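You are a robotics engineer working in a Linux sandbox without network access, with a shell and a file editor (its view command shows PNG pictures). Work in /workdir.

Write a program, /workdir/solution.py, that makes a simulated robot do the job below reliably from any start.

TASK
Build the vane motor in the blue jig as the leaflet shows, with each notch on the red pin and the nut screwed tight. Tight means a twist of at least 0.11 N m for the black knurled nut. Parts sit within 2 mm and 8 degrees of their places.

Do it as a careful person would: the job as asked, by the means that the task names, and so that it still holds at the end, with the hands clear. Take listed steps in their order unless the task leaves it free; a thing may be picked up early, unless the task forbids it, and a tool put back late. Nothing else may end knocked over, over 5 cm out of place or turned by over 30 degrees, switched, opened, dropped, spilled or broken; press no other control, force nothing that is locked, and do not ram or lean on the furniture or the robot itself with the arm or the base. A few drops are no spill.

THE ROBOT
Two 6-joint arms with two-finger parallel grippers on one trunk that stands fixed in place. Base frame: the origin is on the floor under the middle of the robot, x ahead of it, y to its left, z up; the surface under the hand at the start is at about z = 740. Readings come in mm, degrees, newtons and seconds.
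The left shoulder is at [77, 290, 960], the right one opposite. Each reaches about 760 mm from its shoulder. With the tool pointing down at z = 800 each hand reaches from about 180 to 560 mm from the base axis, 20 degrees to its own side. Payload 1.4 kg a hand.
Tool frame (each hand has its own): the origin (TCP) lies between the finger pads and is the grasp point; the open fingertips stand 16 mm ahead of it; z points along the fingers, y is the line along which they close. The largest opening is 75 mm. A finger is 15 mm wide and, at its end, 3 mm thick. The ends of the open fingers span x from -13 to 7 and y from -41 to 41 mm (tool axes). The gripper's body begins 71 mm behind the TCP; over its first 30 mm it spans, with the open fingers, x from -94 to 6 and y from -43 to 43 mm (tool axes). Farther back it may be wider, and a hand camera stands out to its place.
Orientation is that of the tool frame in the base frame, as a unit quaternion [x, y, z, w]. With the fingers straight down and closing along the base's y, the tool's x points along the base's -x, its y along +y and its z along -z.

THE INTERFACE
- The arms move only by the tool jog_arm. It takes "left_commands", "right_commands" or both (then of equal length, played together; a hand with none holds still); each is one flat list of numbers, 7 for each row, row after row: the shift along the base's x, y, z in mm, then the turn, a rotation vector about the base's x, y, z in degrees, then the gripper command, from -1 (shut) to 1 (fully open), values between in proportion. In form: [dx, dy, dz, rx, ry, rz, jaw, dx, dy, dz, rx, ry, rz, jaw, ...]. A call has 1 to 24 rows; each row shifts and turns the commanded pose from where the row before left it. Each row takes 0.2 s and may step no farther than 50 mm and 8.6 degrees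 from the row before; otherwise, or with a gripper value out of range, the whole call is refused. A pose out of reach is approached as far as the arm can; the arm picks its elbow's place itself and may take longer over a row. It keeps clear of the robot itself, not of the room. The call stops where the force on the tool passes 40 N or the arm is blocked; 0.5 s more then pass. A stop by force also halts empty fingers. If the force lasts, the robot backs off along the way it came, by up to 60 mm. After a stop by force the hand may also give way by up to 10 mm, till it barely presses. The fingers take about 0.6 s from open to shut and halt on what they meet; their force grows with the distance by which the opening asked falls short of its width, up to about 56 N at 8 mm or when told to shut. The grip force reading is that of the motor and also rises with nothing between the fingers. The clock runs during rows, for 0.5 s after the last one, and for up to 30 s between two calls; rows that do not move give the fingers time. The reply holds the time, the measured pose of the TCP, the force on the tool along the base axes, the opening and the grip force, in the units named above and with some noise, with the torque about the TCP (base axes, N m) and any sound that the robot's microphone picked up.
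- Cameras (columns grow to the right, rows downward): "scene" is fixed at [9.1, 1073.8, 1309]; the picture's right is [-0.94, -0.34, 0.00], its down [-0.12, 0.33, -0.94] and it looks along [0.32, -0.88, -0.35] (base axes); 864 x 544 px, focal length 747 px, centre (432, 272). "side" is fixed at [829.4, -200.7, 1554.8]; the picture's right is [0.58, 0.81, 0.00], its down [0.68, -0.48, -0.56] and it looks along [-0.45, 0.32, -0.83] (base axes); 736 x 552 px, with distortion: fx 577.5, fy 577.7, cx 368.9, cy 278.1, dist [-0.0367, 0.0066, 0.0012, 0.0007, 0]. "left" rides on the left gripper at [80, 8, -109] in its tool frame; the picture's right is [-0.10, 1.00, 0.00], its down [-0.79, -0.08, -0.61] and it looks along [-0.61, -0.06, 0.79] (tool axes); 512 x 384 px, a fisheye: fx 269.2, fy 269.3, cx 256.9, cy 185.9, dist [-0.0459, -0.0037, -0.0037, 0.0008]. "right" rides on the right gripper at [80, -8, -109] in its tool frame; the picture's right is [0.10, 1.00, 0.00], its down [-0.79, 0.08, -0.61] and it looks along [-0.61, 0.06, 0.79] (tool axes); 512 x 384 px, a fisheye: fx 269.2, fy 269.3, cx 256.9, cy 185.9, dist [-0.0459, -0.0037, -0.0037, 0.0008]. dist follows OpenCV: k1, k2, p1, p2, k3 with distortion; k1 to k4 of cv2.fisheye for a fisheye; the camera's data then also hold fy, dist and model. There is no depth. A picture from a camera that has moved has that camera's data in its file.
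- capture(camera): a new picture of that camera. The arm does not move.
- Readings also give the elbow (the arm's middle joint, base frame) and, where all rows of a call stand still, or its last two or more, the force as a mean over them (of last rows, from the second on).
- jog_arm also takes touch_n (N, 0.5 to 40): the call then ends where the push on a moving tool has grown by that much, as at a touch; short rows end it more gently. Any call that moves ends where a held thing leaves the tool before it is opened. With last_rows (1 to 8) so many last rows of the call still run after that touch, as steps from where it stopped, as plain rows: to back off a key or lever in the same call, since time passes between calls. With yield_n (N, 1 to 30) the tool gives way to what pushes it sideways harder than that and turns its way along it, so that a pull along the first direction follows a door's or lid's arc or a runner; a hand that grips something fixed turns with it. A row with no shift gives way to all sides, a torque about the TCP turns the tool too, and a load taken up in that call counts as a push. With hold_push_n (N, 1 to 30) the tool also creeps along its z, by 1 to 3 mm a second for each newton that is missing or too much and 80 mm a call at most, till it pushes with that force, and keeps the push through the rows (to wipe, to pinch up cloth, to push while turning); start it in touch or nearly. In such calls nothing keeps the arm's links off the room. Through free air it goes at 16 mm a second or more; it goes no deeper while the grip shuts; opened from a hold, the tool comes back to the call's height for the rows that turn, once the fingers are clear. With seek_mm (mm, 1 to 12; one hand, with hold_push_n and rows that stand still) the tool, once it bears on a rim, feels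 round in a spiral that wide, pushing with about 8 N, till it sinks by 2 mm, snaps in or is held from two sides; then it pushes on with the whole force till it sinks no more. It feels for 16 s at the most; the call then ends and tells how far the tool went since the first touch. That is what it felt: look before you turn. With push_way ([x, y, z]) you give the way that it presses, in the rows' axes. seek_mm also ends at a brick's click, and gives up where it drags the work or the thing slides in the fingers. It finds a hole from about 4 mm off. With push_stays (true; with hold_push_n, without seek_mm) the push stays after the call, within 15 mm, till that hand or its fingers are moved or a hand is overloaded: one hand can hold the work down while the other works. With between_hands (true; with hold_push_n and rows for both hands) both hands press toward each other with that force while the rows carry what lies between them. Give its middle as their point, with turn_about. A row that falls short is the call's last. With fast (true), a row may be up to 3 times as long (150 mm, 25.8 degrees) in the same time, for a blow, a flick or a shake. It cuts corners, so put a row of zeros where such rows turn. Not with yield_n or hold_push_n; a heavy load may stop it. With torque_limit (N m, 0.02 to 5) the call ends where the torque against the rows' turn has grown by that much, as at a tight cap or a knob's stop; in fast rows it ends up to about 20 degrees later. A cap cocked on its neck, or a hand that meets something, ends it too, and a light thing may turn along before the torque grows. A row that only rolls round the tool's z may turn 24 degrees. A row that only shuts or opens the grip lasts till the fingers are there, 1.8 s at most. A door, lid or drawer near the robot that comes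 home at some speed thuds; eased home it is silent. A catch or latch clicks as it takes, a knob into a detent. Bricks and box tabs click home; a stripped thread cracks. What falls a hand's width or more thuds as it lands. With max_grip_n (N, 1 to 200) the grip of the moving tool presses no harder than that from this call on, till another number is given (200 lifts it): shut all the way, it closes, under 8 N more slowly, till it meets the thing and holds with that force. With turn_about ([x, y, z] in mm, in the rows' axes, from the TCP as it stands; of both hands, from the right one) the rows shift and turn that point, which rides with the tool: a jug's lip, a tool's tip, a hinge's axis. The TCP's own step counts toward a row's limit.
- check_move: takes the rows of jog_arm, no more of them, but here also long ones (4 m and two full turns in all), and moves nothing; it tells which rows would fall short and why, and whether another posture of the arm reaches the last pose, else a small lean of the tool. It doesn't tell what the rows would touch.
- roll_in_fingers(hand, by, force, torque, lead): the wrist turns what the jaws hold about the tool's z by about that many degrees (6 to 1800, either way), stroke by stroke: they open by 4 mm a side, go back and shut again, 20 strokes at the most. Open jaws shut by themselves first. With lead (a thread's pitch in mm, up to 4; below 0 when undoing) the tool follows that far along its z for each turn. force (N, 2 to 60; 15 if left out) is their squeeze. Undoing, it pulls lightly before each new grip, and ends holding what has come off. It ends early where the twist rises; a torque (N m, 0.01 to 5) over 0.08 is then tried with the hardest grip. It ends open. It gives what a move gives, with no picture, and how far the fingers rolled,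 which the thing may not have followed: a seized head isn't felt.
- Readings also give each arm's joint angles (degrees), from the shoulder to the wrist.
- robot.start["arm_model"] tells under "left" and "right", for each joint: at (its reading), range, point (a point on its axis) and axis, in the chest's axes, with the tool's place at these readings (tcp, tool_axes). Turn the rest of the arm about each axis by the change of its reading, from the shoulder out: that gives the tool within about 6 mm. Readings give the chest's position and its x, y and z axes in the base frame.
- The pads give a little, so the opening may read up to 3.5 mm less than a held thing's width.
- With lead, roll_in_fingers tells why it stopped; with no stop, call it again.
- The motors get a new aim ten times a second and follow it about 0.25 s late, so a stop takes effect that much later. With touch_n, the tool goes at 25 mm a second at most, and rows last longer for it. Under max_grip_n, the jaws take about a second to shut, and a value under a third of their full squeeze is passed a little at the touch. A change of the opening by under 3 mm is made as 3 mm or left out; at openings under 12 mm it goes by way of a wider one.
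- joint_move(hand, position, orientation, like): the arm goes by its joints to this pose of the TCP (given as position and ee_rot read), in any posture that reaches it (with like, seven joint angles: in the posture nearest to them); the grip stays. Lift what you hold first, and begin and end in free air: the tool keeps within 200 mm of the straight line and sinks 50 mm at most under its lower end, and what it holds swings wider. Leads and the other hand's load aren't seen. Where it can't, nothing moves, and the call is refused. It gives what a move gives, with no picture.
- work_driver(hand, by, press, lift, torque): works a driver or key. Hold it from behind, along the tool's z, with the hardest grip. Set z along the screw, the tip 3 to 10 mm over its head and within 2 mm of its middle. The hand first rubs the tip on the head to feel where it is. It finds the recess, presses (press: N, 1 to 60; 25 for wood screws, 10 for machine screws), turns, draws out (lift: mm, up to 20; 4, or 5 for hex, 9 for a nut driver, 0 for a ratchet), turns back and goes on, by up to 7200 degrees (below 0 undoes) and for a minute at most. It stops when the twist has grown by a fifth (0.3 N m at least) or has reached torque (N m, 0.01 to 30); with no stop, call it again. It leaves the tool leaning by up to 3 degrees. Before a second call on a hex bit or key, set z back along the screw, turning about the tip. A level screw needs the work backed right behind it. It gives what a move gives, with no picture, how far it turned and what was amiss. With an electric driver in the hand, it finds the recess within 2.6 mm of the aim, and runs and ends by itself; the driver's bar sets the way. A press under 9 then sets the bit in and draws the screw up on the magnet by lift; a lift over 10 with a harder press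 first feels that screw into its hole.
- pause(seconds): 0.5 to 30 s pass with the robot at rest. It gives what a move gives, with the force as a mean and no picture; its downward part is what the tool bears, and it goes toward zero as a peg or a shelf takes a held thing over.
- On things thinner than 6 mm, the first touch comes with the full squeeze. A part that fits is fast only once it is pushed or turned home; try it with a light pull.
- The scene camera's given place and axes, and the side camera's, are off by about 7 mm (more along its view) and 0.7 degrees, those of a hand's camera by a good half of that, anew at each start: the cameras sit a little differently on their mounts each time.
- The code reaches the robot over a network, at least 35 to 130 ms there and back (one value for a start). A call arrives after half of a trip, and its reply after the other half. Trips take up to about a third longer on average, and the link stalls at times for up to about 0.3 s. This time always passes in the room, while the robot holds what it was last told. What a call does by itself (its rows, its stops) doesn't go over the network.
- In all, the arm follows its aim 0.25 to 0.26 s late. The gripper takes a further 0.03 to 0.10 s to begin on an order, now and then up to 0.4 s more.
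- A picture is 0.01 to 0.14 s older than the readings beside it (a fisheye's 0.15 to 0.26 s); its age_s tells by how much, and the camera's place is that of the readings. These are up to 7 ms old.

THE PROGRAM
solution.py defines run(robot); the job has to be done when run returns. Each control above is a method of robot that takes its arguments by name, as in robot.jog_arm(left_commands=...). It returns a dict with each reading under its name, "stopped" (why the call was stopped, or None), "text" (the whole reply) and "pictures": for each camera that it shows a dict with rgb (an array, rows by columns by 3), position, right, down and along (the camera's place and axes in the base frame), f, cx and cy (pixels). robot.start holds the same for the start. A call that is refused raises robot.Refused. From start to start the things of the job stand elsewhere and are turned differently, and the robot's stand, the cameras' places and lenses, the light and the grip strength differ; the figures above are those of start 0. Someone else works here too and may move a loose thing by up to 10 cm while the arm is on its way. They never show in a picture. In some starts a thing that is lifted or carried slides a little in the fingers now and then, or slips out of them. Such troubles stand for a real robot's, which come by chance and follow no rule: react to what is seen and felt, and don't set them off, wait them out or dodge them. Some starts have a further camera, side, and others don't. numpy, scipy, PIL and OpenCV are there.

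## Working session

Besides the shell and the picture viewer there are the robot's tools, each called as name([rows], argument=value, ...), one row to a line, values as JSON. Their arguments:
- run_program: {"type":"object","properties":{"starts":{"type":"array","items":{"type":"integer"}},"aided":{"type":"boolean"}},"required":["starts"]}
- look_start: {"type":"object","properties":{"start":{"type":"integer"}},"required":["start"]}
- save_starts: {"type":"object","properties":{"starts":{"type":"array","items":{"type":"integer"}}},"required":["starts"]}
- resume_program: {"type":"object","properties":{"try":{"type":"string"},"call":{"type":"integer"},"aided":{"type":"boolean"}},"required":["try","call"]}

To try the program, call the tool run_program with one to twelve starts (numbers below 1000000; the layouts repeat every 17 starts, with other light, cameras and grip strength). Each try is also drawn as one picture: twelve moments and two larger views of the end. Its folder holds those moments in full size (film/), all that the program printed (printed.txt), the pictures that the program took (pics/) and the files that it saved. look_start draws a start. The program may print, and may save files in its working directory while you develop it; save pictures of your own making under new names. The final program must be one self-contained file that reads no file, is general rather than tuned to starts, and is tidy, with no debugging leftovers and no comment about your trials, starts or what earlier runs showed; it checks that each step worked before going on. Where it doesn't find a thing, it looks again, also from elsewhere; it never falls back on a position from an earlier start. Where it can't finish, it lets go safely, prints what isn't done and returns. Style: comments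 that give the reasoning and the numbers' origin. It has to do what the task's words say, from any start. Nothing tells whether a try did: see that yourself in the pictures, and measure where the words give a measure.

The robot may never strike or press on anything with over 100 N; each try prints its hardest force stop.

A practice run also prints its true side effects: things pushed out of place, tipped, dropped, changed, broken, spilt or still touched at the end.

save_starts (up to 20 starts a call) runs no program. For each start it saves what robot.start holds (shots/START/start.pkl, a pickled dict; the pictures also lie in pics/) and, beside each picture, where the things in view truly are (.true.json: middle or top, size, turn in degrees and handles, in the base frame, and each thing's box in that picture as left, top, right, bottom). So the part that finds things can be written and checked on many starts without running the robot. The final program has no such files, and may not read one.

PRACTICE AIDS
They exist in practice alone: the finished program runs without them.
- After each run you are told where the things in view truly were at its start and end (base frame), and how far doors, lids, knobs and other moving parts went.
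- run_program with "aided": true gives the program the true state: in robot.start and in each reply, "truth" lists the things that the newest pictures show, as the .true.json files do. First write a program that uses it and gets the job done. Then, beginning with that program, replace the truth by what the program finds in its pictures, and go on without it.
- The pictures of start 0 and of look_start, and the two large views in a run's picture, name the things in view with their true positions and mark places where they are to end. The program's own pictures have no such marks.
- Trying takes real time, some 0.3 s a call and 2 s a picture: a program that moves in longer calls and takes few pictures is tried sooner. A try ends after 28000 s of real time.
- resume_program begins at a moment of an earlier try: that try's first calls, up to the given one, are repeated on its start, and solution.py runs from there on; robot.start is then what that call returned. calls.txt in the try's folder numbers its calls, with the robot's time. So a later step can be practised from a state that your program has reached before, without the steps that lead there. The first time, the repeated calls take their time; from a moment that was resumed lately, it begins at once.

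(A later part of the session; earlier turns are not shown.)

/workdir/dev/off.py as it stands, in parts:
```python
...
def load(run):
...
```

```bash
cd /workdir && cat src/g_job.py && cat build.py && cat dev/x7.py
```

```text
# ---------------------------------------------------------------- taking a thing and seating it

def report(twist):  # DEBUG
    return (twist * [1, 1, 1, 57.3, 57.3, 57.3]).round(1)  # DEBUG


class Lost(Trouble):
    """The thing is neither in the fingers nor where it was."""


class Hole:
    """Where round the believed place the way in may lie, given the spots that were tried in vain."""

    SPOTS = np.stack(np.meshgrid(*[np.arange(-3, 3.1, 0.25)] * 2), -1).reshape(-1, 2)

    def __init__(self, play):
        self.play, self.chance = play, np.exp(-0.5 * (self.SPOTS ** 2).sum(1))

    def missed(self, spot):
        self.chance *= 1 - 0.6 * np.exp(-0.5 * (((self.SPOTS - spot) / self.play) ** 2).sum(1))

    def likeliest(self):
        return self.SPOTS[self.chance.argmax()]


class Hand:
    """One arm's dealings with one thing."""

    def __init__(self, bench, way):
        self.bench, self.way, self.arm, self.thing = bench, way, way.arm, way.thing
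        self.shape, self.part = way.thing.shape, PARTS[way.thing.shape]
        self.held = inverse(way.hold)  # the thing in the tool frame
        self.jig = bench.calibration.jig  # as this hand's newest picture shows it
        self.seat = way.seat
        self.place = inverse(self.jig) @ way.seat.frame

    def holding(self):
        """The pads give, so the opening reads up to 3.5 mm under the width."""
        return self.arm.jaw == -1 and max(1.5, self.part.width - 4.5) < self.arm.opening < self.part.width + 2

    def hover(self):
        """Looks down on the thing from the safe height."""
        self.bench.call(self.arm)
        self.arm.set_jaw(75)
        frame = self.thing.frame
        self.arm.travel(raised(frame @ self.way.hold, max(30, SAFE - frame[2, 3] - self.part.tips)))
        if not self.bench.check_round(self.thing, self.arm.look()):
            raise Lost(f'the {self.shape.name} is not where it was')

    def take(self):
        arm, part, hold = self.arm, self.part, self.way.hold
        arm.set_jaw(part.wide)
        arm.travel(raised(self.thing.frame @ hold, part.top - part.tips + 6))
        if not self.bench.check(self.thing, arm.look(), 5):
            raise Lost(f'the {self.shape.name} is not where it was')
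        arm.line(self.thing.frame @ hold, 50)
        # The fingers centre the thing between them, and the picture tells where it sits along
        # them. But a thin part needs the right height, and a vane needs the right corner.
        allowed = np.array([1.2, 2.5, 3.0] if self.shape is VANE else [2.0, 2.5, 1.2 if part.top - part.tips < 8 else 2.5])
        for attempt in range(6):
            miss = gap(self.thing.frame @ hold, arm.tool())
            along = miss[:3] @ upright(0, 0, 0, heading(arm.tool()))[:3, :3] + 1.5 * UP * (self.shape is VANE)
            print('   at', along.round(1), report(miss)[3:])  # DEBUG
            if (np.abs(along) < allowed * (1 + attempt / 5)).all():
                break
            if np.abs(along[:2]).max() < 4 and abs(along[2]) < allowed[2]:
                arm.peck(self.thing.frame @ hold, TIPS.mean(0), 0, False)
            else:
                arm.drop_in(self.thing.frame @ hold)
        arm.grip(0)
        arm.play(max_grip_n=200)
        print('   gripped', arm.opening, arm.reply[arm.hand + '_finger_force'])  # DEBUG
        picture = arm.look()
        if not self.holding():
            raise Lost(f'the fingers shut without the {self.shape.name}')
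        if self.thing.slot is not None:
            self.bench.check(self.thing, picture, 4)
        self.held = inverse(picture.tool) @ self.thing.frame
        self.held[1, 3] = 0
        self.see_held(picture, True)
        self.thing.slot, arm.load = None, part.weight

    def see_held(self, picture, anew=False):
        """Measures how the thing sits in the fingers. It can slide along the pads and swing between them."""
        if not self.holding():
            raise Lost(f'the {self.shape.name} is not in the fingers')
        doubt, axes = spread([1, 0.5, 0.7], [0.7, 1.5, 1.5]), picture.tool[:3, :3]
        fit = Fit(self.shape, picture.tool @ self.held, [picture], doubt, axes)
        if anew or fit.support < 0.75:
            guesses = [picture.tool @ pose((x, 0, z)) @ self.held for x in (-4, -2, 0, 2, 4) for z in (0, 2.5)[:2 - anew]]
            other = best_fit(self.shape, guesses, picture, doubt, axes=axes)
            fit = other if other.support > fit.support + 0.05 else fit
        held = inverse(picture.tool) @ fit.frame
        print('   held', fit.count, round(fit.support, 2), report(gap(self.held, held)), 'total', report(gap(inverse(self.way.hold), held)))  # DEBUG
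        LOG.notes.append(('held', len(LOG.log), self.shape.name, inverse(picture.camera) @ fit.frame, inverse(picture.camera) @ picture.tool @ self.held))  # DEBUG
        if self.shape is not VANE and fit.support > 0.5:
            self.held = held

    def see_jig(self, picture, span=0):
        """Fits the jig, so that the arm's remaining errors drop out of the place of the seat."""
        blockers = self.bench.stack(self.jig) + [Thing(self.shape, picture.tool @ self.held)] * self.holding()
        guesses = [self.jig] + (search(JIG, self.jig, [picture], span, 1.5) if span else [])
        fit = best_fit(JIG, guesses, picture, spread(3, 0.7), blockers=blockers, reach=6)
        print('   jig', fit.count, round(fit.support, 2), report(gap(self.jig, fit.frame)), 'tilt', round(tilt_of(fit.frame), 2))  # DEBUG
        LOG.notes.append(('jig', len(LOG.log), 'jig', inverse(picture.camera) @ fit.frame))  # DEBUG
        if fit.support > 0.5:
            self.jig = fit.frame
        if self.shape is VANE:  # the rotor has some play in its socket
            rotor = self.bench.built[2]
            blockers = [thing for thing in blockers if thing.shape is not ROTOR]
            fit = Fit(ROTOR, self.jig @ rotor.frame, [picture], spread([0.7, 0.7, 0.3], [0.2, 0.2, 4]), blockers=blockers)
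            print('   rotor', fit.count, round(fit.support, 2), report(gap(self.jig @ rotor.frame, fit.frame)))  # DEBUG
            if fit.support > 0.6:
                frame = inverse(self.jig) @ fit.frame
                frame = upright(*np.clip(frame[:2, 3], -0.8, 0.8), rotor.frame[2, 3], yaw_of(frame))
                self.place, rotor.frame = frame @ inverse(rotor.frame) @ self.place, frame

    def see(self, span=0):
        picture = self.arm.look()
        self.see_held(picture)
        self.see_jig(picture, span)

    def target(self, rise, spot=(0, 0)):
        """The tool's pose that holds the thing this far over its seat."""
        return self.jig @ self.place @ pose((*spot, rise)) @ inverse(self.held)

    def miss(self):
        """How far the thing is from its seat, as a twist in the seat's axes."""
        return gap(np.eye(4), inverse(self.jig @ self.place) @ self.arm.tool() @ self.held)

    def insert(self):
        """Pecks at the gate until the thing goes in, and so on at every later ledge, until it is seated."""
        arm, seat = self.arm, self.seat
        arm.travel(self.target(seat.clear + 7), self.part.tips)
        self.see(8)
        if seat.clear > seat.gate:
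            arm.line(self.target(seat.gate + 6), 60)
            self.see()
        ledge, hole, blocked = seat.gate, Hole(seat.play), False
        for attempt in range(24):
            miss, spot = self.miss(), hole.likeliest()
            askew = np.hypot(*(miss[:2] - spot)) > 3.5 or np.degrees(np.hypot(*miss[3:5])) > (3 if self.shape is VANE else 1.5) + attempt / 8
            print('  over', round(ledge, 1), report(miss), spot, 'askew' * int(askew))  # DEBUG
            if askew:
                arm.drop_in(self.target(ledge + 4, spot))
                blocked = False
            else:
                blocked |= miss[2] < ledge + 1.5
                arm.peck(self.target(ledge, spot), self.held[:3, 3], min(8, ledge - seat.aim), blocked)
                print('  peck', report(self.miss()), arm.reply[arm.hand + '_ft_force'])  # DEBUG
                while seat.loose < (rise := self.miss()[2]) < ledge - 1.8:
                    ledge, hole = rise, Hole(seat.play)
                    arm.line(self.target(max(rise - 14, seat.aim)), 40, False)
                    print('  lower', report(self.miss()), arm.reply[arm.hand + '_ft_force'])  # DEBUG
                blocked = True
            self.see()
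            if self.miss()[2] < seat.loose and (self.shape is not BEARING or np.hypot(*self.miss()[:2]) < 1.2):
                return
            if blocked:
                hole.missed(self.miss()[:2])
        raise Trouble(f'the {self.shape.name} does not go in')

    def set_down(self, seat):
        """Stands the thing on the bench, going down until it no longer follows."""
        self.place = inverse(self.jig) @ seat.frame
        self.arm.travel(self.target(12), self.part.tips)
        for depth in (-5, -12):
            self.arm.line(self.target(depth), 30, False)
            if self.miss()[2] > depth + 3:
                break
        self.let_go()

    def put_aside(self):
        """Stands the thing at the free place that this grip reaches best."""
        grips, obstacles = self.way.grips, self.bench.obstacles(self.thing)
        tables = [(grips.taking(stop, obstacles)[self.way.grip[0]], stop) for stop in self.bench.stops(self.thing)]
        costs, stop = min(tables, key=lambda pair: pair[0].min())
        self.set_down(Seat(stop @ upright(0, 0, 0, (costs.argmin() - self.way.grip[1]) * grips.step)))

    def let_go(self):
        """Opens the fingers a little and draws them straight up, clear of the thing."""
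        arm = self.arm
        self.thing.frame = arm.tool() @ self.held
        self.bench.update(self.thing, self.thing.frame)
        arm.load = 0
        arm.grip(self.part.ajar)
        arm.line(raised(arm.tool(), max(25, self.shape.high[2] - self.part.tips + 10)), 60)
        arm.grip(75)
        arm.play()

    def verify(self):
        """Looks whether the part lies home; if so it counts as built in."""
        picture = self.arm.look()
        self.see_jig(picture)
        home = self.jig @ self.place
        fit = best_fit(self.shape, [raised(home, rise) for rise in (0, 2, 4)], picture,
                       spread([0.7, 0.7, 1.5], [2, 2, 4]), blockers=[Thing(JIG, self.jig), *self.bench.stack(self.jig)])
        print('  placed', fit.count, round(fit.support, 2), report(gap(home, fit.frame)), [(t['centre'], t['yaw'], t['tilt']) for t in self.arm.robot.log[-1][2].get('truth', []) if t['name'].split()[-1] in self.shape.name and t['centre'][2] > 760])  # DEBUG
        LOG.notes.append(('placed', len(LOG.log), self.shape.name, inverse(picture.camera) @ fit.frame))  # DEBUG
        self.bench.loose.remove(self.thing)
        yaw = yaw_of(inverse(self.jig) @ fit.frame) if self.shape is ROTOR else yaw_of(self.place)
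        self.bench.built.append(Thing(self.shape, upright(*self.place[:3, 3], yaw)))


# ---------------------------------------------------------------- the job

def stacked(height, clear, gate, loose=1.5):
    """A seat on the jig's axis, from heights over the bench."""
    return Seat(upright(0, 0, height), clear - height, gate - height, loose)


# The leaflet's order. The posts end at 67, the rotor's body at 57.5, its shaft at 70.5, its thread
# at 84. A bearing sinks 4 mm into its pocket, where the fingers cannot follow; a vane is let go
# 4 to 7 mm deep in its slot, and slides the rest of the way.
STEPS = [(BEARING, stacked(20, 67, 24, 3)), (LOWER_PLATE, stacked(24, 67, 67)), (ROTOR, stacked(8, 34, 34)),
         (CYLINDER, stacked(34, 84, 67)), *[(VANE, Seat(None, 23.3, 23.3, 19.5, 17, (1.0, 0.5)))] * 4,
         (UPPER_PLATE, stacked(58, 84, 70.5)), (BEARING, stacked(64, 84, 70.5, 3)), (NUT, stacked(72, 84, 84, 13))]


class Job:
    def __init__(self, robot):
        self.arms = [Arm(robot, hand) for hand in ('left', 'right')]
        self.bench = Bench(self.arms)
        self.hand = None

    def seats(self, shape, seat):
        """The places that are still open for this shape."""
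        jig = self.bench.calibration.jig
        if shape is not VANE:
            return [seat.at(jig @ seat.frame)]
        slots = [self.bench.built[2].frame @ upright(0, 0, 26.2, yaw) @ pose((14.7, 0, 0)) for yaw in range(0, 360, 90)]
        return [seat.at(jig @ slot) for slot in slots if all(apart(slot, part.frame) > 7 for part in self.bench.built)]

    def plan(self, shape, seat):
        """The next move: straight into the jig, or if that is too awkward, to a stop on the bench."""
        bench, grips, seats = self.bench, Grips(self.arms, shape), self.seats(shape, seat)
        things = [thing for thing in bench.loose if thing.shape is shape]
        taking = [grips.taking(thing.frame, bench.obstacles(thing)) for thing in things]
        putting = [grips.putting(seat, bench.obstacles(things[0])) for seat in seats]
        ways = [[grips.best_way(thing, seat, take, put, grips.turns()) for seat, put in zip(seats, putting)]
                for thing, take in zip(things, taking)]
        order = min(itertools.permutations(range(len(things)), len(seats)),
                    key=lambda order: sum(min(ways[t][s].cost, 20) for s, t in enumerate(order)))
        s, t = min(enumerate(order), key=lambda pair: ways[pair[1]][pair[0]].cost)
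        best, thing = ways[t][s], things[t]
        # A stop is a second move, which counts as much as a cost of 3.
        if best.cost > taking[t].min() + putting[s].min() + 3:
            for stop in bench.stops(thing):
                stopping = grips.taking(stop, bench.obstacles(thing))
                way = grips.by_way_of(thing, Seat(stop), taking[t], stopping, putting[s])
                way.cost += 3
                best = min(best, way, key=lambda way: way.cost)
        if best.cost == np.inf:
            raise Trouble(f'no arm can bring the {shape.name} to the jig')
        best.taking = taking[t][best.grip]
        return best

    def move(self, shape, seat):
        """Makes one move; the plan is made anew if the close look shows things otherwise."""
        for _ in range(3):
            way = self.plan(shape, seat)
            print('==', shape.name, 'call', LOG.base + len(LOG.log), way.arm.hand, way.grips.kinds[way.grip[0]][1:], 'cost', round(way.cost, 1), 'at', way.thing.frame[:2, 3].round(), 'to', way.seat.frame[:3, 3].round(), 'yaws', [round(heading(f @ way.hold)) for f in (way.thing.frame, way.seat.frame)])  # DEBUG
            self.hand = hand = Hand(self.bench, way)
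            hand.hover()
            if way.grips.taking(way.thing.frame, self.bench.obstacles(way.thing))[way.grip] < way.taking + 0.8:
                break
        hand.take()
        if way.seat.gate == 0:
            return hand.set_down(way.seat)
        checkpoint(self)  # DEBUG
        hand.insert()
        if shape is NUT:
            checkpoint(self)  # DEBUG
            raise KeyboardInterrupt  # DEBUG
        hand.let_go()
        hand.verify()

    def recover(self):
        """After a failed move: stands the thing on the bench if it is still held, and finds it if not."""
        hand = self.hand
        hand.arm.load *= hand.holding()
        hand.arm.line(raised(hand.arm.tool(), 30), 60, False)
        if hand.holding():
            hand.put_aside()
        else:
            self.bench.seek(hand.thing)

    def build(self):
        if not self.bench.loose:
            self.bench.survey()
        failures = 0
        while len(self.bench.built) < len(STEPS):
            checkpoint(self)  # DEBUG
            try:
                self.move(*STEPS[len(self.bench.built)])
            except Trouble as trouble:
                print('!!', trouble)
                failures += 1
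                if failures > 4:
                    raise
                self.recover()


def run(robot):
    job = Job(robot) if not RESUME else resumed(robot)
    try:
        job.build()
    except Trouble as trouble:
        print('Not done:', trouble)
"""build.py [final | RUN CALL] [extra=file]: joins src/*.py into solution.py"""
import sys,glob,base64,zlib,re
args=[a for a in sys.argv[1:] if '=' not in a]; extra=[a.split('=')[1] for a in sys.argv[1:] if a.startswith('extra=')]
s=''.join(open(f).read() for f in sorted(glob.glob('src/*.py')))
if args==['final']:
    s=''.join(l for l in s.splitlines(True) if not l.rstrip().endswith('# DEBUG')).replace(' if not RESUME else resumed(robot)','')
    s=re.sub(r'\n{4,}','\n\n\n',s)
else:
    s=s.replace('print(','_say(').replace("_say('Not done","_tell('Not done")
    s+='\nRESUME=%r\n'%((int(args[1]),base64.b64encode(zlib.compress(open(f'runs/{args[0]}/ck_{args[1]}.pkl','rb').read()))) if args else None,)
    s+="_F=[]\ndef _say(*a,**k):\n    if not _F: _F.append(open('trace.txt','w'))\n    print(*a,file=_F[0],flush=True,**k)\ndef _tell(*a): _say(*a); print(*a)\n"
    s+=''.join(open(f).read().replace('print(','_say(') for f in extra)+open('dev/wrap.py').read()
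open('solution.py','w').write(s); compile(s,'solution.py','exec')

def nut_truth():
    return [(t['centre'][2],t['yaw']) for t in LOG.log[-1][2].get('truth',[]) if 'nut' in t['name'] or 'rotor' in t['name']]
def run(robot):
    job=resumed(robot); bench=job.bench
    job.hand.place=upright(0,0,79,yaw_of(job.hand.place)); job.hand.let_go(); job.hand.verify()
    nut=bench.built.pop(); frame=bench.calibration.jig@upright(0,0,72); grips=Grips(job.arms,NUT)
    usable=grips.costs(frame,(0,8),50,bench.obstacles())<2.5; usable[0]=False
    runs=np.array([[np.argmin(np.roll(row[::-1],k+1)) for k in range(len(row))] for row in usable])
    grip=np.unravel_index(runs.argmax(),runs.shape); sweep=(runs.max()-2)*YAW_STEP
    hand=Hand(bench,Way(0,Thing(NUT,frame),grips,grip,Seat(frame))); arm=hand.arm; H=arm.hand
    print(H,grips.kinds[grip[0]][1],sweep)
    def arc(a,b,rise): return [arm.reaching(hand.jig@upright(0,0,72+rise,-v)@hand.way.hold) for v in np.linspace(a,b,int(abs(a-b)/10)+2)[1:]]
    def turn(a,b,rise,speed,**o):
        path=np.array([arm.joints,*arc(a,b,rise)]); lead=arm.trail*np.tanh(3*np.diff(path,axis=0)/arm.trail)
        arm.glide(arm.resting(path[1:])+lead,speed); rows,arm.rows=arm.rows,[]
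        for k in range(0,len(rows),24):
            arm.note(robot.jog_arm(**{H+'_commands':np.ravel(rows[k:k+24]).tolist()},**o)); r=arm.reply
            at=-yaw_of(inverse(hand.jig)@arm.tool()@hand.held)%360
            print('    at',round(at,1),b,hand.miss()[:3].round(1),'F',r[H+'_ft_force'],'T',r[H+'_ft_torque'][2],arm.opening,r[H+'_finger_force'],r['stopped'],[l for l in r['text'].split('\n') if not l.startswith(('left','right','chest','clock','stopped'))])
            if r['stopped']: arm.aim=arm.joints.copy(); return at,True
        return at,False
    rise=7; bench.call(arm); arm.set_jaw(50); arm.travel(hand.target(rise)); tight=0
    for stroke in range(20):
        p=arm.look(); truth=nut_truth(); hand.see_jig(p)
        fit=best_fit(NUT,[hand.jig@upright(0,0,72+rise+d) for d in(-2,0,2)],p,spread([.4,.4,3],.3))
        print(stroke,'call',LOG.base+len(LOG.log),'nut',fit.count,round(fit.support,2),round((inverse(hand.jig)@fit.frame)[2,3]-72,1),truth,'hand',report(hand.miss()))
        if tight>4: break
        arm.grip(0); arm.play(max_grip_n=(30,30,30,200,200)[tight])
        rise=max(0,rise-sweep/360*1.25)
        at,stop=turn(0,sweep if not tight else 40,rise-1,160 if not tight else 20,torque_limit=(.15,.2,.3,.45,1.5)[tight])
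        tight+=tight>0 or stop
        arm.grip(50); arm.play(); arm.regain(); arm.follow(arc(at,0,rise))
```

```bash
cd /workdir && cat dev/off.py dev/t26.py dev/mock.py dev/mk.sh dev/sum.py
```

```text
import pickle,time,sys,glob,re
for f in sorted(glob.glob('/workdir/src/*.py')): exec(compile(open(f).read(),f,'exec'))
np.set_printoptions(precision=2,suppress=True,linewidth=200)
def load(run):
    st,log,notes=pickle.load(open(f'/workdir/runs/{run}/log.pkl','rb'))
    class R: start=st
    arms=[Arm(R,h) for h in('left','right')]; pics=[]
    for i,(name,k,r) in enumerate(log):
        if name=='capture':
            A=arms[k['camera']=='right']; p=Picture(A,r['pictures'][A.hand]); p.call=i+1; pics.append(p)
        elif 'left_position' in r:
            for A in arms: A.note(r)
    return st,log,notes,arms,pics
def draw(p,items,centre=None,half=90,scale=4,gamma=.7):
    if centre is None: x0,y0,x1,y1=0,0,512,280
    else:
        u=p.project(np.array(centre,float)[None])[0]; x0=int(np.clip(u[0]-half,0,512-2*half)); y0=int(np.clip(u[1]-half,0,384-2*half)); x1,y1=x0+2*half,y0+2*half
    im=cv2.resize(((p.rgb[y0:y1,x0:x1]/255)**gamma*255).astype(np.uint8),None,fx=scale,fy=scale,interpolation=cv2.INTER_CUBIC)
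    for k,(sh,fr,*bl) in enumerate(items):
        P=usable_edges(sh,fr,p,bl[0] if bl else ())[0]
        for u in p.project(carry(fr,P))[::2]: cv2.circle(im,tuple(int(v) for v in np.round((u-[x0,y0]+.5)*scale-.5)),1,[(255,0,255),(0,255,0),(255,255,0)][k%3],-1)
    return im
def save(ims,cols,name='/workdir/pics/f.png'):
    ims=list(ims)
    while len(ims)%cols: ims.append(ims[0]*0)
    cv2.imwrite(name,np.vstack([np.hstack(ims[i:i+cols]) for i in range(0,len(ims),cols)])[...,::-1])
import io
def ck(run,n):
    class U(pickle.Unpickler):
        def persistent_load(s,k): return globals().get(k)
    return U(open(f'/workdir/runs/{run}/ck_{n}.pkl','rb')).load()[0]
def pictures_of(run,job,first=0,last=10**6):
    st,log,notes=pickle.load(open(f'/workdir/runs/{run}/log.pkl','rb')); pics={}
    for i,(name,k,r) in enumerate(log):
        if name=='capture':
            if first<=i+1<=last: A=job.arms[k['camera']=='right']; pics[i+1]=Picture(A,r['pictures'][A.hand]); pics[i+1].truth=r.get('truth')
        elif 'left_position' in r and i<last:
            for A in job.arms: A.note(r)
    return log,notes,pics
def scatter(x,y,title,xr,yr,c=None,size=(400,330)):
    im=np.full((size[1],size[0],3),255,np.uint8); P=lambda a,b:(int((a-xr[0])/(xr[1]-xr[0])*size[0]),int((yr[1]-b)/(yr[1]-yr[0])*size[1]))
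    for v in np.arange(np.ceil(xr[0]),xr[1]): cv2.line(im,P(v,yr[0]),P(v,yr[1]),(220,)*3 if v else (120,)*3)
    for v in np.arange(np.ceil(yr[0]*2)/2,yr[1],.5): cv2.line(im,P(xr[0],v),P(xr[1],v),(220,)*3 if v else (120,)*3)
    for i,(a,b) in enumerate(zip(x,y)):
        t=0.5 if c is None else float(np.clip(c[i],0,1)); cv2.circle(im,P(a,b),2,(int(255*t),int(160*(1-abs(2*t-1))),int(255*(1-t))),-1)
    cv2.putText(im,title,(4,14),0,.5,(0,0,0),1); cv2.rectangle(im,(0,0),(size[0]-1,size[1]-1),(0,0,0)); return im
SURVEYS={s:glob.glob(f'/workdir/runs/01[56]_start{102+s}')[0].split('/')[-1] for s in range(17)}
def things_of(truths):
    T={}
    for tr in truths:
        for t in (tr or []): T[(t['name'],round(t['centre'][0]/6),round(t['centre'][1]/6))]=t
    out=[]
    for (n,*_),t in T.items():
        c=t['centre']
        sh={'ball bearing':BEARING,'black knurled nut':NUT,'bronze end plate':LOWER_PLATE if t.get('tilt',0)>90 else UPPER_PLATE,'dark motor cylinder':CYLINDER,'slotted rotor':ROTOR,'fibre vane':VANE,'nylon parts holder':HOLDER}.get(n)
        if sh and not any(o.shape is sh and np.hypot(*(o.frame[:2,3]-c[:2]))<5 for o in out): out.append(Thing(sh,upright(c[0],c[1],744 if sh is VANE else 740,t['yaw']+(-90 if sh is HOLDER else 180))))
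    return out
def surveyed(s):
    run=SURVEYS[s]; st,log,notes=pickle.load(open(f'/workdir/runs/{run}/log.pkl','rb')); job=ck(run,len(log)); b=job.bench
    b.holder=b.loose[0]; P=np.concatenate([carry(t.frame,t.shape.points) for t in b.things()]); b.corners=np.array([P.min(0),P.max(0)])
    for t in b.loose:
        if not hasattr(t,'slot'): t.slot=None
    return job
exec(open('/workdir/dev/off.py').read())
run='021_start0'; job=ck(run,110); log,notes,pics=pictures_of(run,job,111,118); b=job.bench; ims=[]
v=[t for t in b.loose if t.slot is not None]; shape=Shape('holder', *HOLDER.prisms, *(Prism((4, 10), 4, 27, (x.slot, 0)) for x in v))
for (c,p),span in zip(pics.items(),(16,5,4)):
    b.check(b.holder,p,span,span==16); print(c,[t['centre'] for t in p.truth if 'holder' in t['name']])
    ims.append(draw(p,[(shape,b.holder.frame)],scale=3)[150:700,200:1300])
save(ims,1)
"""python3 dev/mock.py LAYOUT [key=value...]: flow test on a rough stand-in. slip=shape:when  move=shape  from=file.pkl"""
exec(open('/workdir/dev/off.py').read())
import traceback,copy,os
opt=dict(a.split('=') for a in sys.argv[2:]); L=int(sys.argv[1]); rng=np.random.default_rng(int(opt.get('seed',0)))
COL={JIG:(40,90,200),BEARING:(200,200,200),LOWER_PLATE:(200,160,70),UPPER_PLATE:(200,160,70),CYLINDER:(50,50,55),ROTOR:(170,170,175),VANE:(90,30,20),NUT:(25,25,28),HOLDER:(235,235,230)}
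def spans(p,o,d):
    with np.errstate(all='ignore'):
        a,b=(p.foot-o[2])/d[:,2],(p.top-o[2])/d[:,2]; T=[a,b]; q=o[:2]-p.at
        if p.round:
            A=(d[:,:2]**2).sum(1);B=d[:,:2]@q;D=np.sqrt(B*B-A*(q@q-p.half**2)); lo,hi=[(-B-D)/A],[(-B+D)/A]
        else:
            u,v=(-p.half-q)/d[:,:2],(p.half-q)/d[:,:2]; lo,hi=list(np.minimum(u,v).T),list(np.maximum(u,v).T)
        t0=np.max([np.minimum(a,b)]+lo,0);t1=np.min([np.maximum(a,b)]+hi,0)
        return np.where(t0<t1,t0 if p.mode=='add' else t1,np.inf)
class Mock:
    class Refused(Exception): pass
    def __init__(s):
        st,log,_=pickle.load(open(f'/workdir/runs/{SURVEYS[L]}/log.pkl','rb')); s.start=dict(st); s.clock=0
        s.things=things_of([r.get('truth') for _,_,r in log]); j=ck(SURVEYS[L],len(log)).bench.calibration.jig
        H=[t for t in s.things if t.shape is HOLDER][0]; s.things=[t for t in s.things if t.shape is not VANE]+[Thing(VANE,H.frame@upright(x,0,4,90)) for x in VANE_SLOTS]
        s.jig=upright(round(j[0,3]+6,-1),round(j[1,3],-1),740,90); s.things.append(Thing(JIG,s.jig)); s.H=H; s.A={}; s.fired=set(); s.screw=0
        for h in('left','right'):
            a=s.A[h]=Kinematics(st,h); a.errors=ERROR_SIZES*rng.normal(size=21)*.4; a.q=a.zero.copy(); a.aimq=a.q.copy(); a.cmd=a.chain(a.q)[0]; a.open=75; a.held=None; a.grip=56
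            l=st['pictures'][h]; v,u=np.indices((300,512))+.0; x,y=(u-l['cx'])/l['f'],(v-l['cy'])/l['fy']; r=np.hypot(x,y)+1e-9; th=np.linspace(0,1.4,500)
            th=np.interp(r,th*np.polyval([*l['dist'][::-1],1],th*th),th); a.rays=np.dstack([np.sin(th)*x/r,np.sin(th)*y/r,np.cos(th)])
    def reply(s,**k):
        r=dict(stopped=None,text='',clock=s.clock,**k)
        for h,a in s.A.items():
            T=a.chain(a.q)[0]; r.update({h+'_position':list(T[:3,3].round(1)),h+'_ee_rot':list(Rotation.from_matrix(T[:3,:3]).as_quat()),h+'_joint angles':list(np.insert(np.degrees(a.q),2,0).round(1)),h+'_grip_width':a.open,h+'_finger_force':a.grip,h+'_ft_force':[0,0,0],h+'_mean force':[0,0,0],h+'_ft_torque':[0,0,0]})
        return r
    def floor(s,t,f):
        l=inverse(s.jig)@f; inj=[o for o in s.things if o is not t and o.shape is not JIG and apart(o.frame,s.jig)<25]; n=len(inj)
        if apart(f,s.jig)>45:
            h=inverse(s.H.frame)@f
            if HOLDER.covers(h[:3,3]): return (744 if t.shape is VANE and min(abs(h[0,3]-np.array(VANE_SLOTS)))<2 else 750.7),None
            return 740,None
        if t.shape is VANE:
            R=[o for o in inj if o.shape is ROTOR][0]; sl=min((R.frame@upright(0,0,26.2,y)@pose((14.7,0,0)) for y in range(0,360,90)),key=lambda x:apart(x,f))
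            return (774.2,sl) if apart(sl,f)<4 and abs(wrapped(yaw_of(sl)-yaw_of(f),180))<8 and (s.luck or t.frame[2,3]<797) else (797.5,None)
        seat=STEPS[n][1]; z=740+seat.frame[2,3]; per=PARTS[t.shape].period
        ok=np.hypot(*l[:2,3])<4.5 and (not per or abs(wrapped(yaw_of(l),per))<5) and (s.luck or t.frame[2,3]<z+seat.gate-.5)
        if t.shape is NUT: z=max(z,z+12-s.screw/360*1.25)
        return (z,s.jig) if ok else (740+seat.frame[2,3]+seat.gate,None)
    def drop(s,a,away=0):
        t=a.held[0]; a.held=None
        if away: t.frame=pose((*rng.normal(size=2)*away,0))@t.frame
        z,c=s.floor(t,t.frame); t.frame=upright(*(t.frame if c is None else c)[:2,3],z,yaw_of(t.frame)); t.c=c
    def row(s,a,row):
        if np.linalg.norm(row[:3])>50 or np.linalg.norm(row[3:6])>8.6 or abs(row[6])>1: raise s.Refused('row %s'%row)
        a.cmd=moved(a.cmd,np.r_[row[:3],np.radians(row[3:6])]); a.aimq,ok=a.solve(a.cmd,a.aimq); assert ok,'unreachable'
        q0=a.q; a.f=getattr(a,'f',a.q); aim=a.aimq-(PARTS[a.held[0].shape].weight if a.held else 0)*a.chain(a.q)[1][2]/STIFFNESS; want=np.clip(a.f,aim-TRAIL*.9,aim+TRAIL*.9); a.f=a.f+(want-a.f)*[1,1,1,.55,.55,.55]; a.q=a.f.copy()
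        w=(row[6]+1)*37.5; T=a.truly(a.q)
        if a.held and w>a.open: s.drop(a)
        if a.held:
            t,G=a.held; f=T@G; z,c=s.floor(t,f)
            if t.shape is NUT and c is not None and t.frame[2,3]<z+.5:
                d=-wrapped(yaw_of(f)-yaw_of(t.frame))
                if s.screw+d>3456 and d>0: a.q[5]=q0[5]
                else: s.screw=max(0,s.screw+d)
            if getattr(t,'c',None) is not None and t.frame[2,3]<s.floor(t,pose((6,6,0))@t.c)[0]-.5:
                a.q=a.joints_for(pose((*(t.c[:2,3]-f[:2,3]),0))@T)[0]; T=a.truly(a.q); f=T@G; z,c=s.floor(t,f)
            if f[2,3]<z<t.frame[2,3]+8:
                a.q[1]+=(z-f[2,3])/a.chain(a.q)[1][2,1]
                if c is None: a.f=a.q.copy()
                else: T=a.truly(a.q); a.q=a.joints_for(pose((*(c[:2,3]-(T@G)[:2,3]),0))@T)[0]
            t.frame=a.truly(a.q)@G; t.c=c
            key=t.shape.name.split()[-1]
            if opt.get('slip')==key and key not in s.fired and t.frame[2,3]>790: s.fired.add(key); s.drop(a,15); print('MOCK slipped',t.frame[:3,3]); a.open=0
        elif w<a.open:
            for t in s.things:
                G=inverse(T)@t.frame
                if t.shape in PARTS:
                    p=PARTS[t.shape]; m=carry(G,[0,0,min(p.top,p.tips+2)])
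                    if abs(m[0])<10 and abs(m[1])<a.open/2-p.width/2+2 and 0<m[2]<18.5 and w<p.width<a.open+2:
                        G[1,3]=0; a.held=t,G; w=p.width-1.3; t.c=None; break
            a.open=w
        else: a.open=w
        if not a.held and a.open<75:
            for t in s.things:
                if t.shape is not VANE and Fingers(a.open).clearance(carry(inverse(T)@t.frame,t.shape.points))<-2.5 and ('hit',id(t)) not in s.fired: s.fired.add(('hit',id(t))); print('MOCK hit',t.shape.name)
        if 'move' in opt and 'move' not in s.fired and s.calls>=35:
            t=[t for t in s.things if t.shape.name.split()[-1]==opt['move']][0]; s.fired.add('move')
            while True:
                f=pose((*rng.uniform(-70,70,2),0))@t.frame
                if not any(o.shape.covers(carry(inverse(o.frame)@f,t.shape.points),5).any() for o in s.things if o is not t): break
            t.frame=f@upright(0,0,0,40); print('MOCK moved',f[:3,3])
    calls=0
    def jog_arm(s,left_commands=None,right_commands=None,**k):
        s.calls+=1; s.luck=rng.random()<.6
        for h,c in(('left',left_commands),('right',right_commands)):
            if c is not None:
                rows=np.reshape(c,(-1,7)); assert 1<=len(rows)<=24 and np.isfinite(rows).all(); s.A[h].grip=min(56,k.get('max_grip_n',s.A[h].grip))
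                for r in [*rows]+[np.r_[np.zeros(6),rows[-1,6]]]*3: s.row(s.A[h],r); s.clock+=.2
        return s.reply()
    def joint_move(s,hand,position,orientation):
        s.calls+=1; a=s.A[hand]; a.cmd=pose(position,Rotation.from_quat(orientation).as_matrix()); return s.reply()
    def capture(s,camera):
        s.calls+=1; a=s.A[camera]; T=a.truly(a.q); C=T@a.eye(); D=a.rays@C[:3,:3].T; im=np.zeros((384,512,3),np.float32); im[:]=(95,125,105); Z=np.full((300,512),np.inf)
        for t in s.things:
            I=inverse(t.frame); o=carry(I,C[:3,3]); mid=carry(t.frame,(t.shape.low+t.shape.high)/2)-C[:3,3]; R=np.linalg.norm(t.shape.high-t.shape.low)/2
            sel=np.nonzero(D@mid>np.sqrt(max(0,mid@mid-R*R))); d=D[sel]@I[:3,:3].T
            if not len(d): continue
            best=np.full(len(d),np.inf)
            for p in t.shape.prisms:
                if p.mode=='paint': continue
                tt=spans(p,o,d); k=np.flatnonzero((tt<best)&(tt>0)); k=k[t.shape.holds(o+d[k]*(tt[k,None]+.01))]; best[k]=tt[k]
            k=best<Z[sel]; P=o+d[k]*(best[k,None]+.01); c=np.tile(np.float32(COL[t.shape]),(len(P),1)); r=np.hypot(P[:,0],P[:,1])
            top=~t.shape.holds(P+[0,0,.03]); side=~t.shape.holds(P+[.03,0,0])|~t.shape.holds(P-[.03,0,0])
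            if t.shape is BEARING: c[top&(r>8.4)&(r<11.8)]=(230,120,70)
            if t.shape is JIG: c[P[:,2]>23.9]=(190,190,190); c[(P[:,2]>23.9)&(P[:,0]>0)]=(210,30,30)
            c*=np.where(top,.78+.22*np.cos(P[:,2]*.9)**2,np.where(side,.5,.62))[:,None]; ix=sel[0][k],sel[1][k]; im[ix]=c; Z[ix]=best[k]
        P=Picture.__new__(Picture); P.lens=s.start['pictures'][camera]; im=im.astype(np.uint8)
        for side in(1,-1):
            co=P.through_lens(carry(inverse(a.eye()),Fingers(a.open).corners(side)))
            for k in range(0,len(co)-3,3): cv2.fillConvexPoly(im,cv2.convexHull(np.int32(co[k:k+6]*16)),(30,30,32),8,4)
        im=np.clip(cv2.GaussianBlur(im.astype(np.float32),(0,0),.7)+rng.normal(size=im.shape)*1.2,0,255).astype(np.uint8); s.last=im
        return {'pictures':{camera:dict(P.lens,rgb=im)}}
class LOG: notes=[];log=[(0,0,{})];base=0
RESUME=None
def checkpoint(job): pass
def _sf(self,p):
    p.locate(); a=M.A[p.arm.hand]
    class F: frame=p.camera@inverse(a.eye()); information=np.diag(1/spread(.1,.1)**2)
    self.add(p,F,False)
Calibration.see_fingers=_sf
M=Mock(); M.log=LOG.log; t0=time.time()
try: run(M)
except BaseException: traceback.print_exc()
print('MOCK calls',M.calls,'clock',round(M.clock),'cpu',round(time.time()-t0),'screw',round(M.screw),[(t.shape.name,(inverse(M.jig)@t.frame)[:3,3].round().tolist()) for t in M.things if apart(t.frame,M.jig)<30])
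cv2.imwrite('/workdir/pics/mock.png',M.last[...,::-1])
#!/bin/bash
# mk.sh "args1" "args2" ...
export OMP_NUM_THREADS=1 OPENBLAS_NUM_THREADS=1
i=0; for a in "$@"; do i=$((i+1)); echo "timeout 560 python3 -u /workdir/dev/mock.py $a > /tmp/m$i.txt 2>&1"; done | xargs -P2 -I{} bash -c "{}"
i=0; for a in "$@"; do i=$((i+1)); echo "#### $a"; grep -A40 Traceback /tmp/m$i.txt | grep -v MOCK | tail -7; grep -E '^==|MOCK|Not done|^!!' /tmp/m$i.txt | cut -c1-${W:-60} | sed 's/ call 1//; s/ at \[.*//' ; done
"""sum.py RUN...: one line per move"""
import sys,re,glob
for run in [r for a in sys.argv[1:] for r in sorted(glob.glob('/workdir/runs/'+a+'*'))]:
    T=open(run+'/trace.txt').read(); print('####',run.split('/')[-1])
    for b in T.split('\n== ')[1:]:
        h=b.split('\n')[0]; m=re.match(r'(.*) call (\d+) (\w)\w+ \((-?\d+), (-?[\d.]{1,3})\d*\) cost (\S+)',h)
        pl=re.findall(r'placed (\d+) (\S+) \[([^\]]*)\]',b)
        print(m[1],m[2],m[3],m[4],m[5],'c',m[6],'at',b.count('   at '),'peck',b.count('  peck'),'ask',b.count('askew'),*(['pl',pl[0][1],re.sub(' +',' ',pl[0][2])] if pl else []),*[l[:170] for l in b.split('\n') if l.startswith(('!!','Not done'))])
```

```bash
cd /workdir && ls runs | tail -8 && grep -n "check holder" runs/021_start0/trace.txt runs/021_start5/trace.txt | cut -c1-140; python3 - <<'E'
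import pickle
st,log,notes=pickle.load(open('runs/021_start0/log.pkl','rb'))
for t in log[112][2]['truth']: print(t)
E
cat dev/wrap.py
```

```text
019_start5
020_start0
020_start5
021_start0
021_start5
022_start5
023_start5
024_start5
runs/021_start0/trace.txt:109:   check holder 674 0.75 [ 2.8 -6.5  2.3 -0.6  0.7 -0.7] z 742.3
runs/021_start0/trace.txt:110:   check holder 693 0.75 [-6.6  2.7 -0.7 -0.2 -0.1  0.5] z 741.6
runs/021_start0/trace.txt:113:   check holder 672 0.69 [ 2.9 -3.2 -0.2 -1.3 -0.1 -0.2] z 741.5
runs/021_start0/trace.txt:228:   check holder 609 0.92 [-2.6  1.2  1.6 -0.1  0.5  0.2] z 743.1
runs/021_start0/trace.txt:229:   check holder 672 0.94 [-2.   1.4 -0.2 -0.5 -0.1 -0.1] z 742.9
runs/021_start0/trace.txt:233:   check holder 645 0.94 [-0.3 -0.5 -0.5 -0.5  0.  -0. ] z 742.4
runs/021_start0/trace.txt:247:   check holder 604 0.96 [ 1.1  8.3 -3.9 -0.2  0.5  0.9] z 738.5
runs/021_start0/trace.txt:248:   check holder 615 0.96 [ 0.1  0.6  0.4 -0.1  0.4 -0. ] z 739.0
runs/021_start0/trace.txt:251:   check holder 567 0.92 [ 0.7 -0.8  0.7 -0.1  0.3 -0.1] z 739.7
runs/021_start0/trace.txt:266:   check holder 592 0.93 [ 0.2 -1.6 -0.7 -0.2  0.5 -0.1] z 739.0
runs/021_start0/trace.txt:267:   check holder 587 0.96 [-0.2 -0.1 -0.  -0.2  0.3 -0.2] z 738.9
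runs/021_start0/trace.txt:270:   check holder 538 0.98 [-0.2  1.6  0.6 -0.2  0.3  0.2] z 739.5
runs/021_start0/trace.txt:304:   check holder 353 0.97 [-0.8 -0.7 -0.7  0.3  0.2 -0.1] z 738.8
runs/021_start0/trace.txt:451:   check holder 106 0.95 [-0.4  0.4 -0.4 -0.2  0.3  0.1] z 738.5
runs/021_start5/trace.txt:34:   check holder 269 0.88 [ 1.  -3.2  0.9 -0.2 -0.   0.1] z 740.9
runs/021_start5/trace.txt:70:   check holder 596 0.93 [-1.8  5.2 -2.1 -0.   0.4  0.1] z 738.8
runs/021_start5/trace.txt:109:   check holder 663 0.95 [ 1.6 -3.7  4.2  0.4  0.1 -0.3] z 743.0
runs/021_start5/trace.txt:110:   check holder 700 0.94 [-0.  -0.9  0.1  0.5  0.2  0. ] z 743.0
runs/021_start5/trace.txt:113:   check holder 682 0.92 [ 0.4 -0.1  0.7  0.4  0.2  0. ] z 743.7
runs/021_start5/trace.txt:127:   check holder 641 0.96 [ 2.  -0.9  0.2  0.3  0.4 -0. ] z 743.9
runs/021_start5/trace.txt:128:   check holder 659 0.95 [-1.1  1.1 -1.   0.5  0.4 -0. ] z 742.9
runs/021_start5/trace.txt:131:   check holder 632 0.95 [-0.7  0.   0.1  0.6  0.4  0. ] z 743.0
runs/021_start5/trace.txt:145:   check holder 577 0.97 [-0.4  0.3  0.3  0.3  0.3 -0.2] z 743.3
runs/021_start5/trace.txt:146:   check holder 615 0.95 [-0.5 -0.7  0.1  0.3  0.   0.1] z 743.4
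runs/021_start5/trace.txt:149:   check holder 597 0.96 [0.2 0.7 0.6 0.2 0.  0.2] z 744.0
runs/021_start5/trace.txt:168:   check holder 578 0.92 [-1.   0.7 -3.7  0.6  0.4 -0.2] z 740.2
runs/021_start5/trace.txt:169:   check holder 558 0.95 [-0.6 -0.2  0.8  0.5  0.2 -0. ] z 741.1
runs/021_start5/trace.txt:172:   check holder 538 0.95 [-0.2 -0.3  0.8  0.5  0.2  0. ] z 741.8
runs/021_start5/trace.txt:186:   check holder 188 0.96 [ 0.5  4.2  0.4 -0.1 -0.1  0.2] z 742.2
runs/021_start5/trace.txt:193:   check holder 202 0.81 [ 2.6 -4.6 -0.6  0.1 -0.1 -0.3] z 741.6
{'name': 'ball bearing', 'centre': [503.0, -141.0, 744.0], 'size': [28.0, 28.0, 8.0], 'yaw': -51.0, 'tilt': 0, 'foot_top_z': [740.0, 748.0]}
{'name': 'bronze end plate', 'centre': [500.0, 100.0, 769.0], 'size': [58.0, 58.0, 10.0], 'yaw': -90.0, 'tilt': 180, 'foot_top_z': [764.0, 774.0]}
{'name': 'ball bearing', 'centre': [500.0, 100.0, 765.0], 'size': [28.0, 28.0, 8.0], 'yaw': -158.0, 'tilt': 0, 'foot_top_z': [761.0, 769.0]}
{'name': 'bronze end plate', 'centre': [552.0, 177.0, 745.0], 'size': [58.0, 58.0, 10.0], 'yaw': -141.0, 'tilt': 0, 'foot_top_z': [740.0, 750.0]}
{'name': 'dark motor cylinder', 'centre': [500.0, 99.0, 786.0], 'size': [58.0, 58.0, 24.0], 'yaw': -90.0, 'tilt': 0, 'foot_top_z': [774.0, 798.0]}
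{'name': 'slotted rotor', 'centre': [500.0, 100.0, 786.0], 'size': [40.0, 40.0, 76.0], 'yaw': -180.0, 'tilt': 0, 'foot_top_z': [748.0, 824.0]}
{'name': 'fibre vane', 'centre': [543.0, -56.0, 755.0], 'size': [10.0, 4.0, 23.0], 'yaw': -102.0, 'tilt': 0, 'foot_top_z': [744.0, 767.0]}
{'name': 'fibre vane', 'centre': [510.0, -49.0, 755.0], 'size': [10.0, 4.0, 23.0], 'yaw': -102.0, 'tilt': 0, 'foot_top_z': [744.0, 767.0]}
{'name': 'fibre vane', 'centre': [477.0, -42.0, 755.0], 'size': [10.0, 4.0, 23.0], 'yaw': -102.0, 'tilt': 0, 'foot_top_z': [744.0, 767.0]}
{'name': 'fibre vane', 'centre': [443.0, -35.0, 755.0], 'size': [10.0, 4.0, 23.0], 'yaw': -102.0, 'tilt': 0, 'foot_top_z': [744.0, 767.0]}
{'name': 'black knurled nut', 'centre': [581.0, -177.0, 748.0], 'size': [27.0, 27.0, 16.0], 'yaw': 7.0, 'tilt': 0, 'foot_top_z': [740.0, 756.0]}
{'name': 'nylon parts holder', 'centre': [522.0, -52.0, 756.0], 'size': [48.0, 192.0, 33.0], 'yaw': 78.0, 'tilt': 0, 'foot_top_z': [740.0, 773.0]}
{'name': 'yellow-taped bundle', 'centre': [185.0, -480.0, 758.0], 'size': [38.0, 220.0, 35.0], 'yaw': -179.0, 'tilt': 0, 'foot_top_z': [740.0, 775.0]}
{'name': 'red-taped bundle', 'centre': [115.0, -480.0, 758.0], 'size': [38.0, 220.0, 35.0], 'yaw': -180.0, 'tilt': 0, 'foot_top_z': [740.0, 775.0]}
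{'name': 'leaflet', 'centre': [738.0, 61.0, 873.0], 'size': [420.0, 193.0, 265.0], 'yaw': -90.0, 'tilt': 0, 'foot_top_z': [740.0, 1005.0]}
{'name': 'brown tube carton left bottom flap', 'centre': [-100.0, -323.0, 748.0], 'handles': [[-126.0, -290.0, 749.0]], 'moves': 'turns', 'axis': [-1.0, 0.0, 0.03], 'pivot': [-100.0, -363.0, 748.0], 'now': 0.0, 'shut_open': [90.0, 0.0]}


# ======== practice wrapper ========
import pickle as _pk, traceback as _tb, time as _time, io as _io
np.set_printoptions(suppress=True,linewidth=200)
class _Log:
    def __init__(s,robot): s.r=robot; s.start=robot.start; s.Refused=robot.Refused; s.log=[]; s.notes=[]; s.base=0; s.start0=robot.start
    def __getattr__(s,name):
        f=getattr(s.r,name)
        def g(**k):
            r=f(**k); s.log.append((name,k,r)); return r
        return g
def _named(): return {k:v for k,v in globals().items() if isinstance(v,Shape) or (isinstance(v,type) and v.__module__==Shape.__module__)}
class _P(_pk.Pickler):
    def persistent_id(s,o):
        if o is LOG: return 'LOG'
        if isinstance(o,(Shape,type)): return next((k for k,v in _named().items() if v is o),None)
    def reducer_override(s,o):
        import copyreg
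        if type(o) in _named().values() and not isinstance(o,Shape): return (copyreg._reconstructor,(type(o),object,None),o.__dict__)
        return NotImplemented
class _U(_pk.Unpickler):
    def persistent_load(s,k): return globals()[k]
def checkpoint(job):
    with open('ck_%d.pkl'%(LOG.base+len(LOG.log)),'wb') as f: _P(f).dump((job,LOG.start0))
def resumed(robot):
    import base64,zlib
    job,LOG.start0=_U(_io.BytesIO(zlib.decompress(base64.b64decode(RESUME[1])))).load(); LOG.base=RESUME[0]
    return job
_run=run
def run(robot):
    global LOG
    LOG=_Log(robot); t=_time.process_time()
    LOG.start0={k:({c:{a:b for a,b in p.items() if a!='rgb'} for c,p in v.items()} if k=='pictures' else v) for k,v in robot.start.items()}
    try: _run(LOG)
    except BaseException: _tb.print_exc()
    print('calls',len(LOG.log),'cpu %.0f'%(_time.process_time()-t))
    _pk.dump((LOG.start0,LOG.log,LOG.notes),open('log.pkl','wb'))
```

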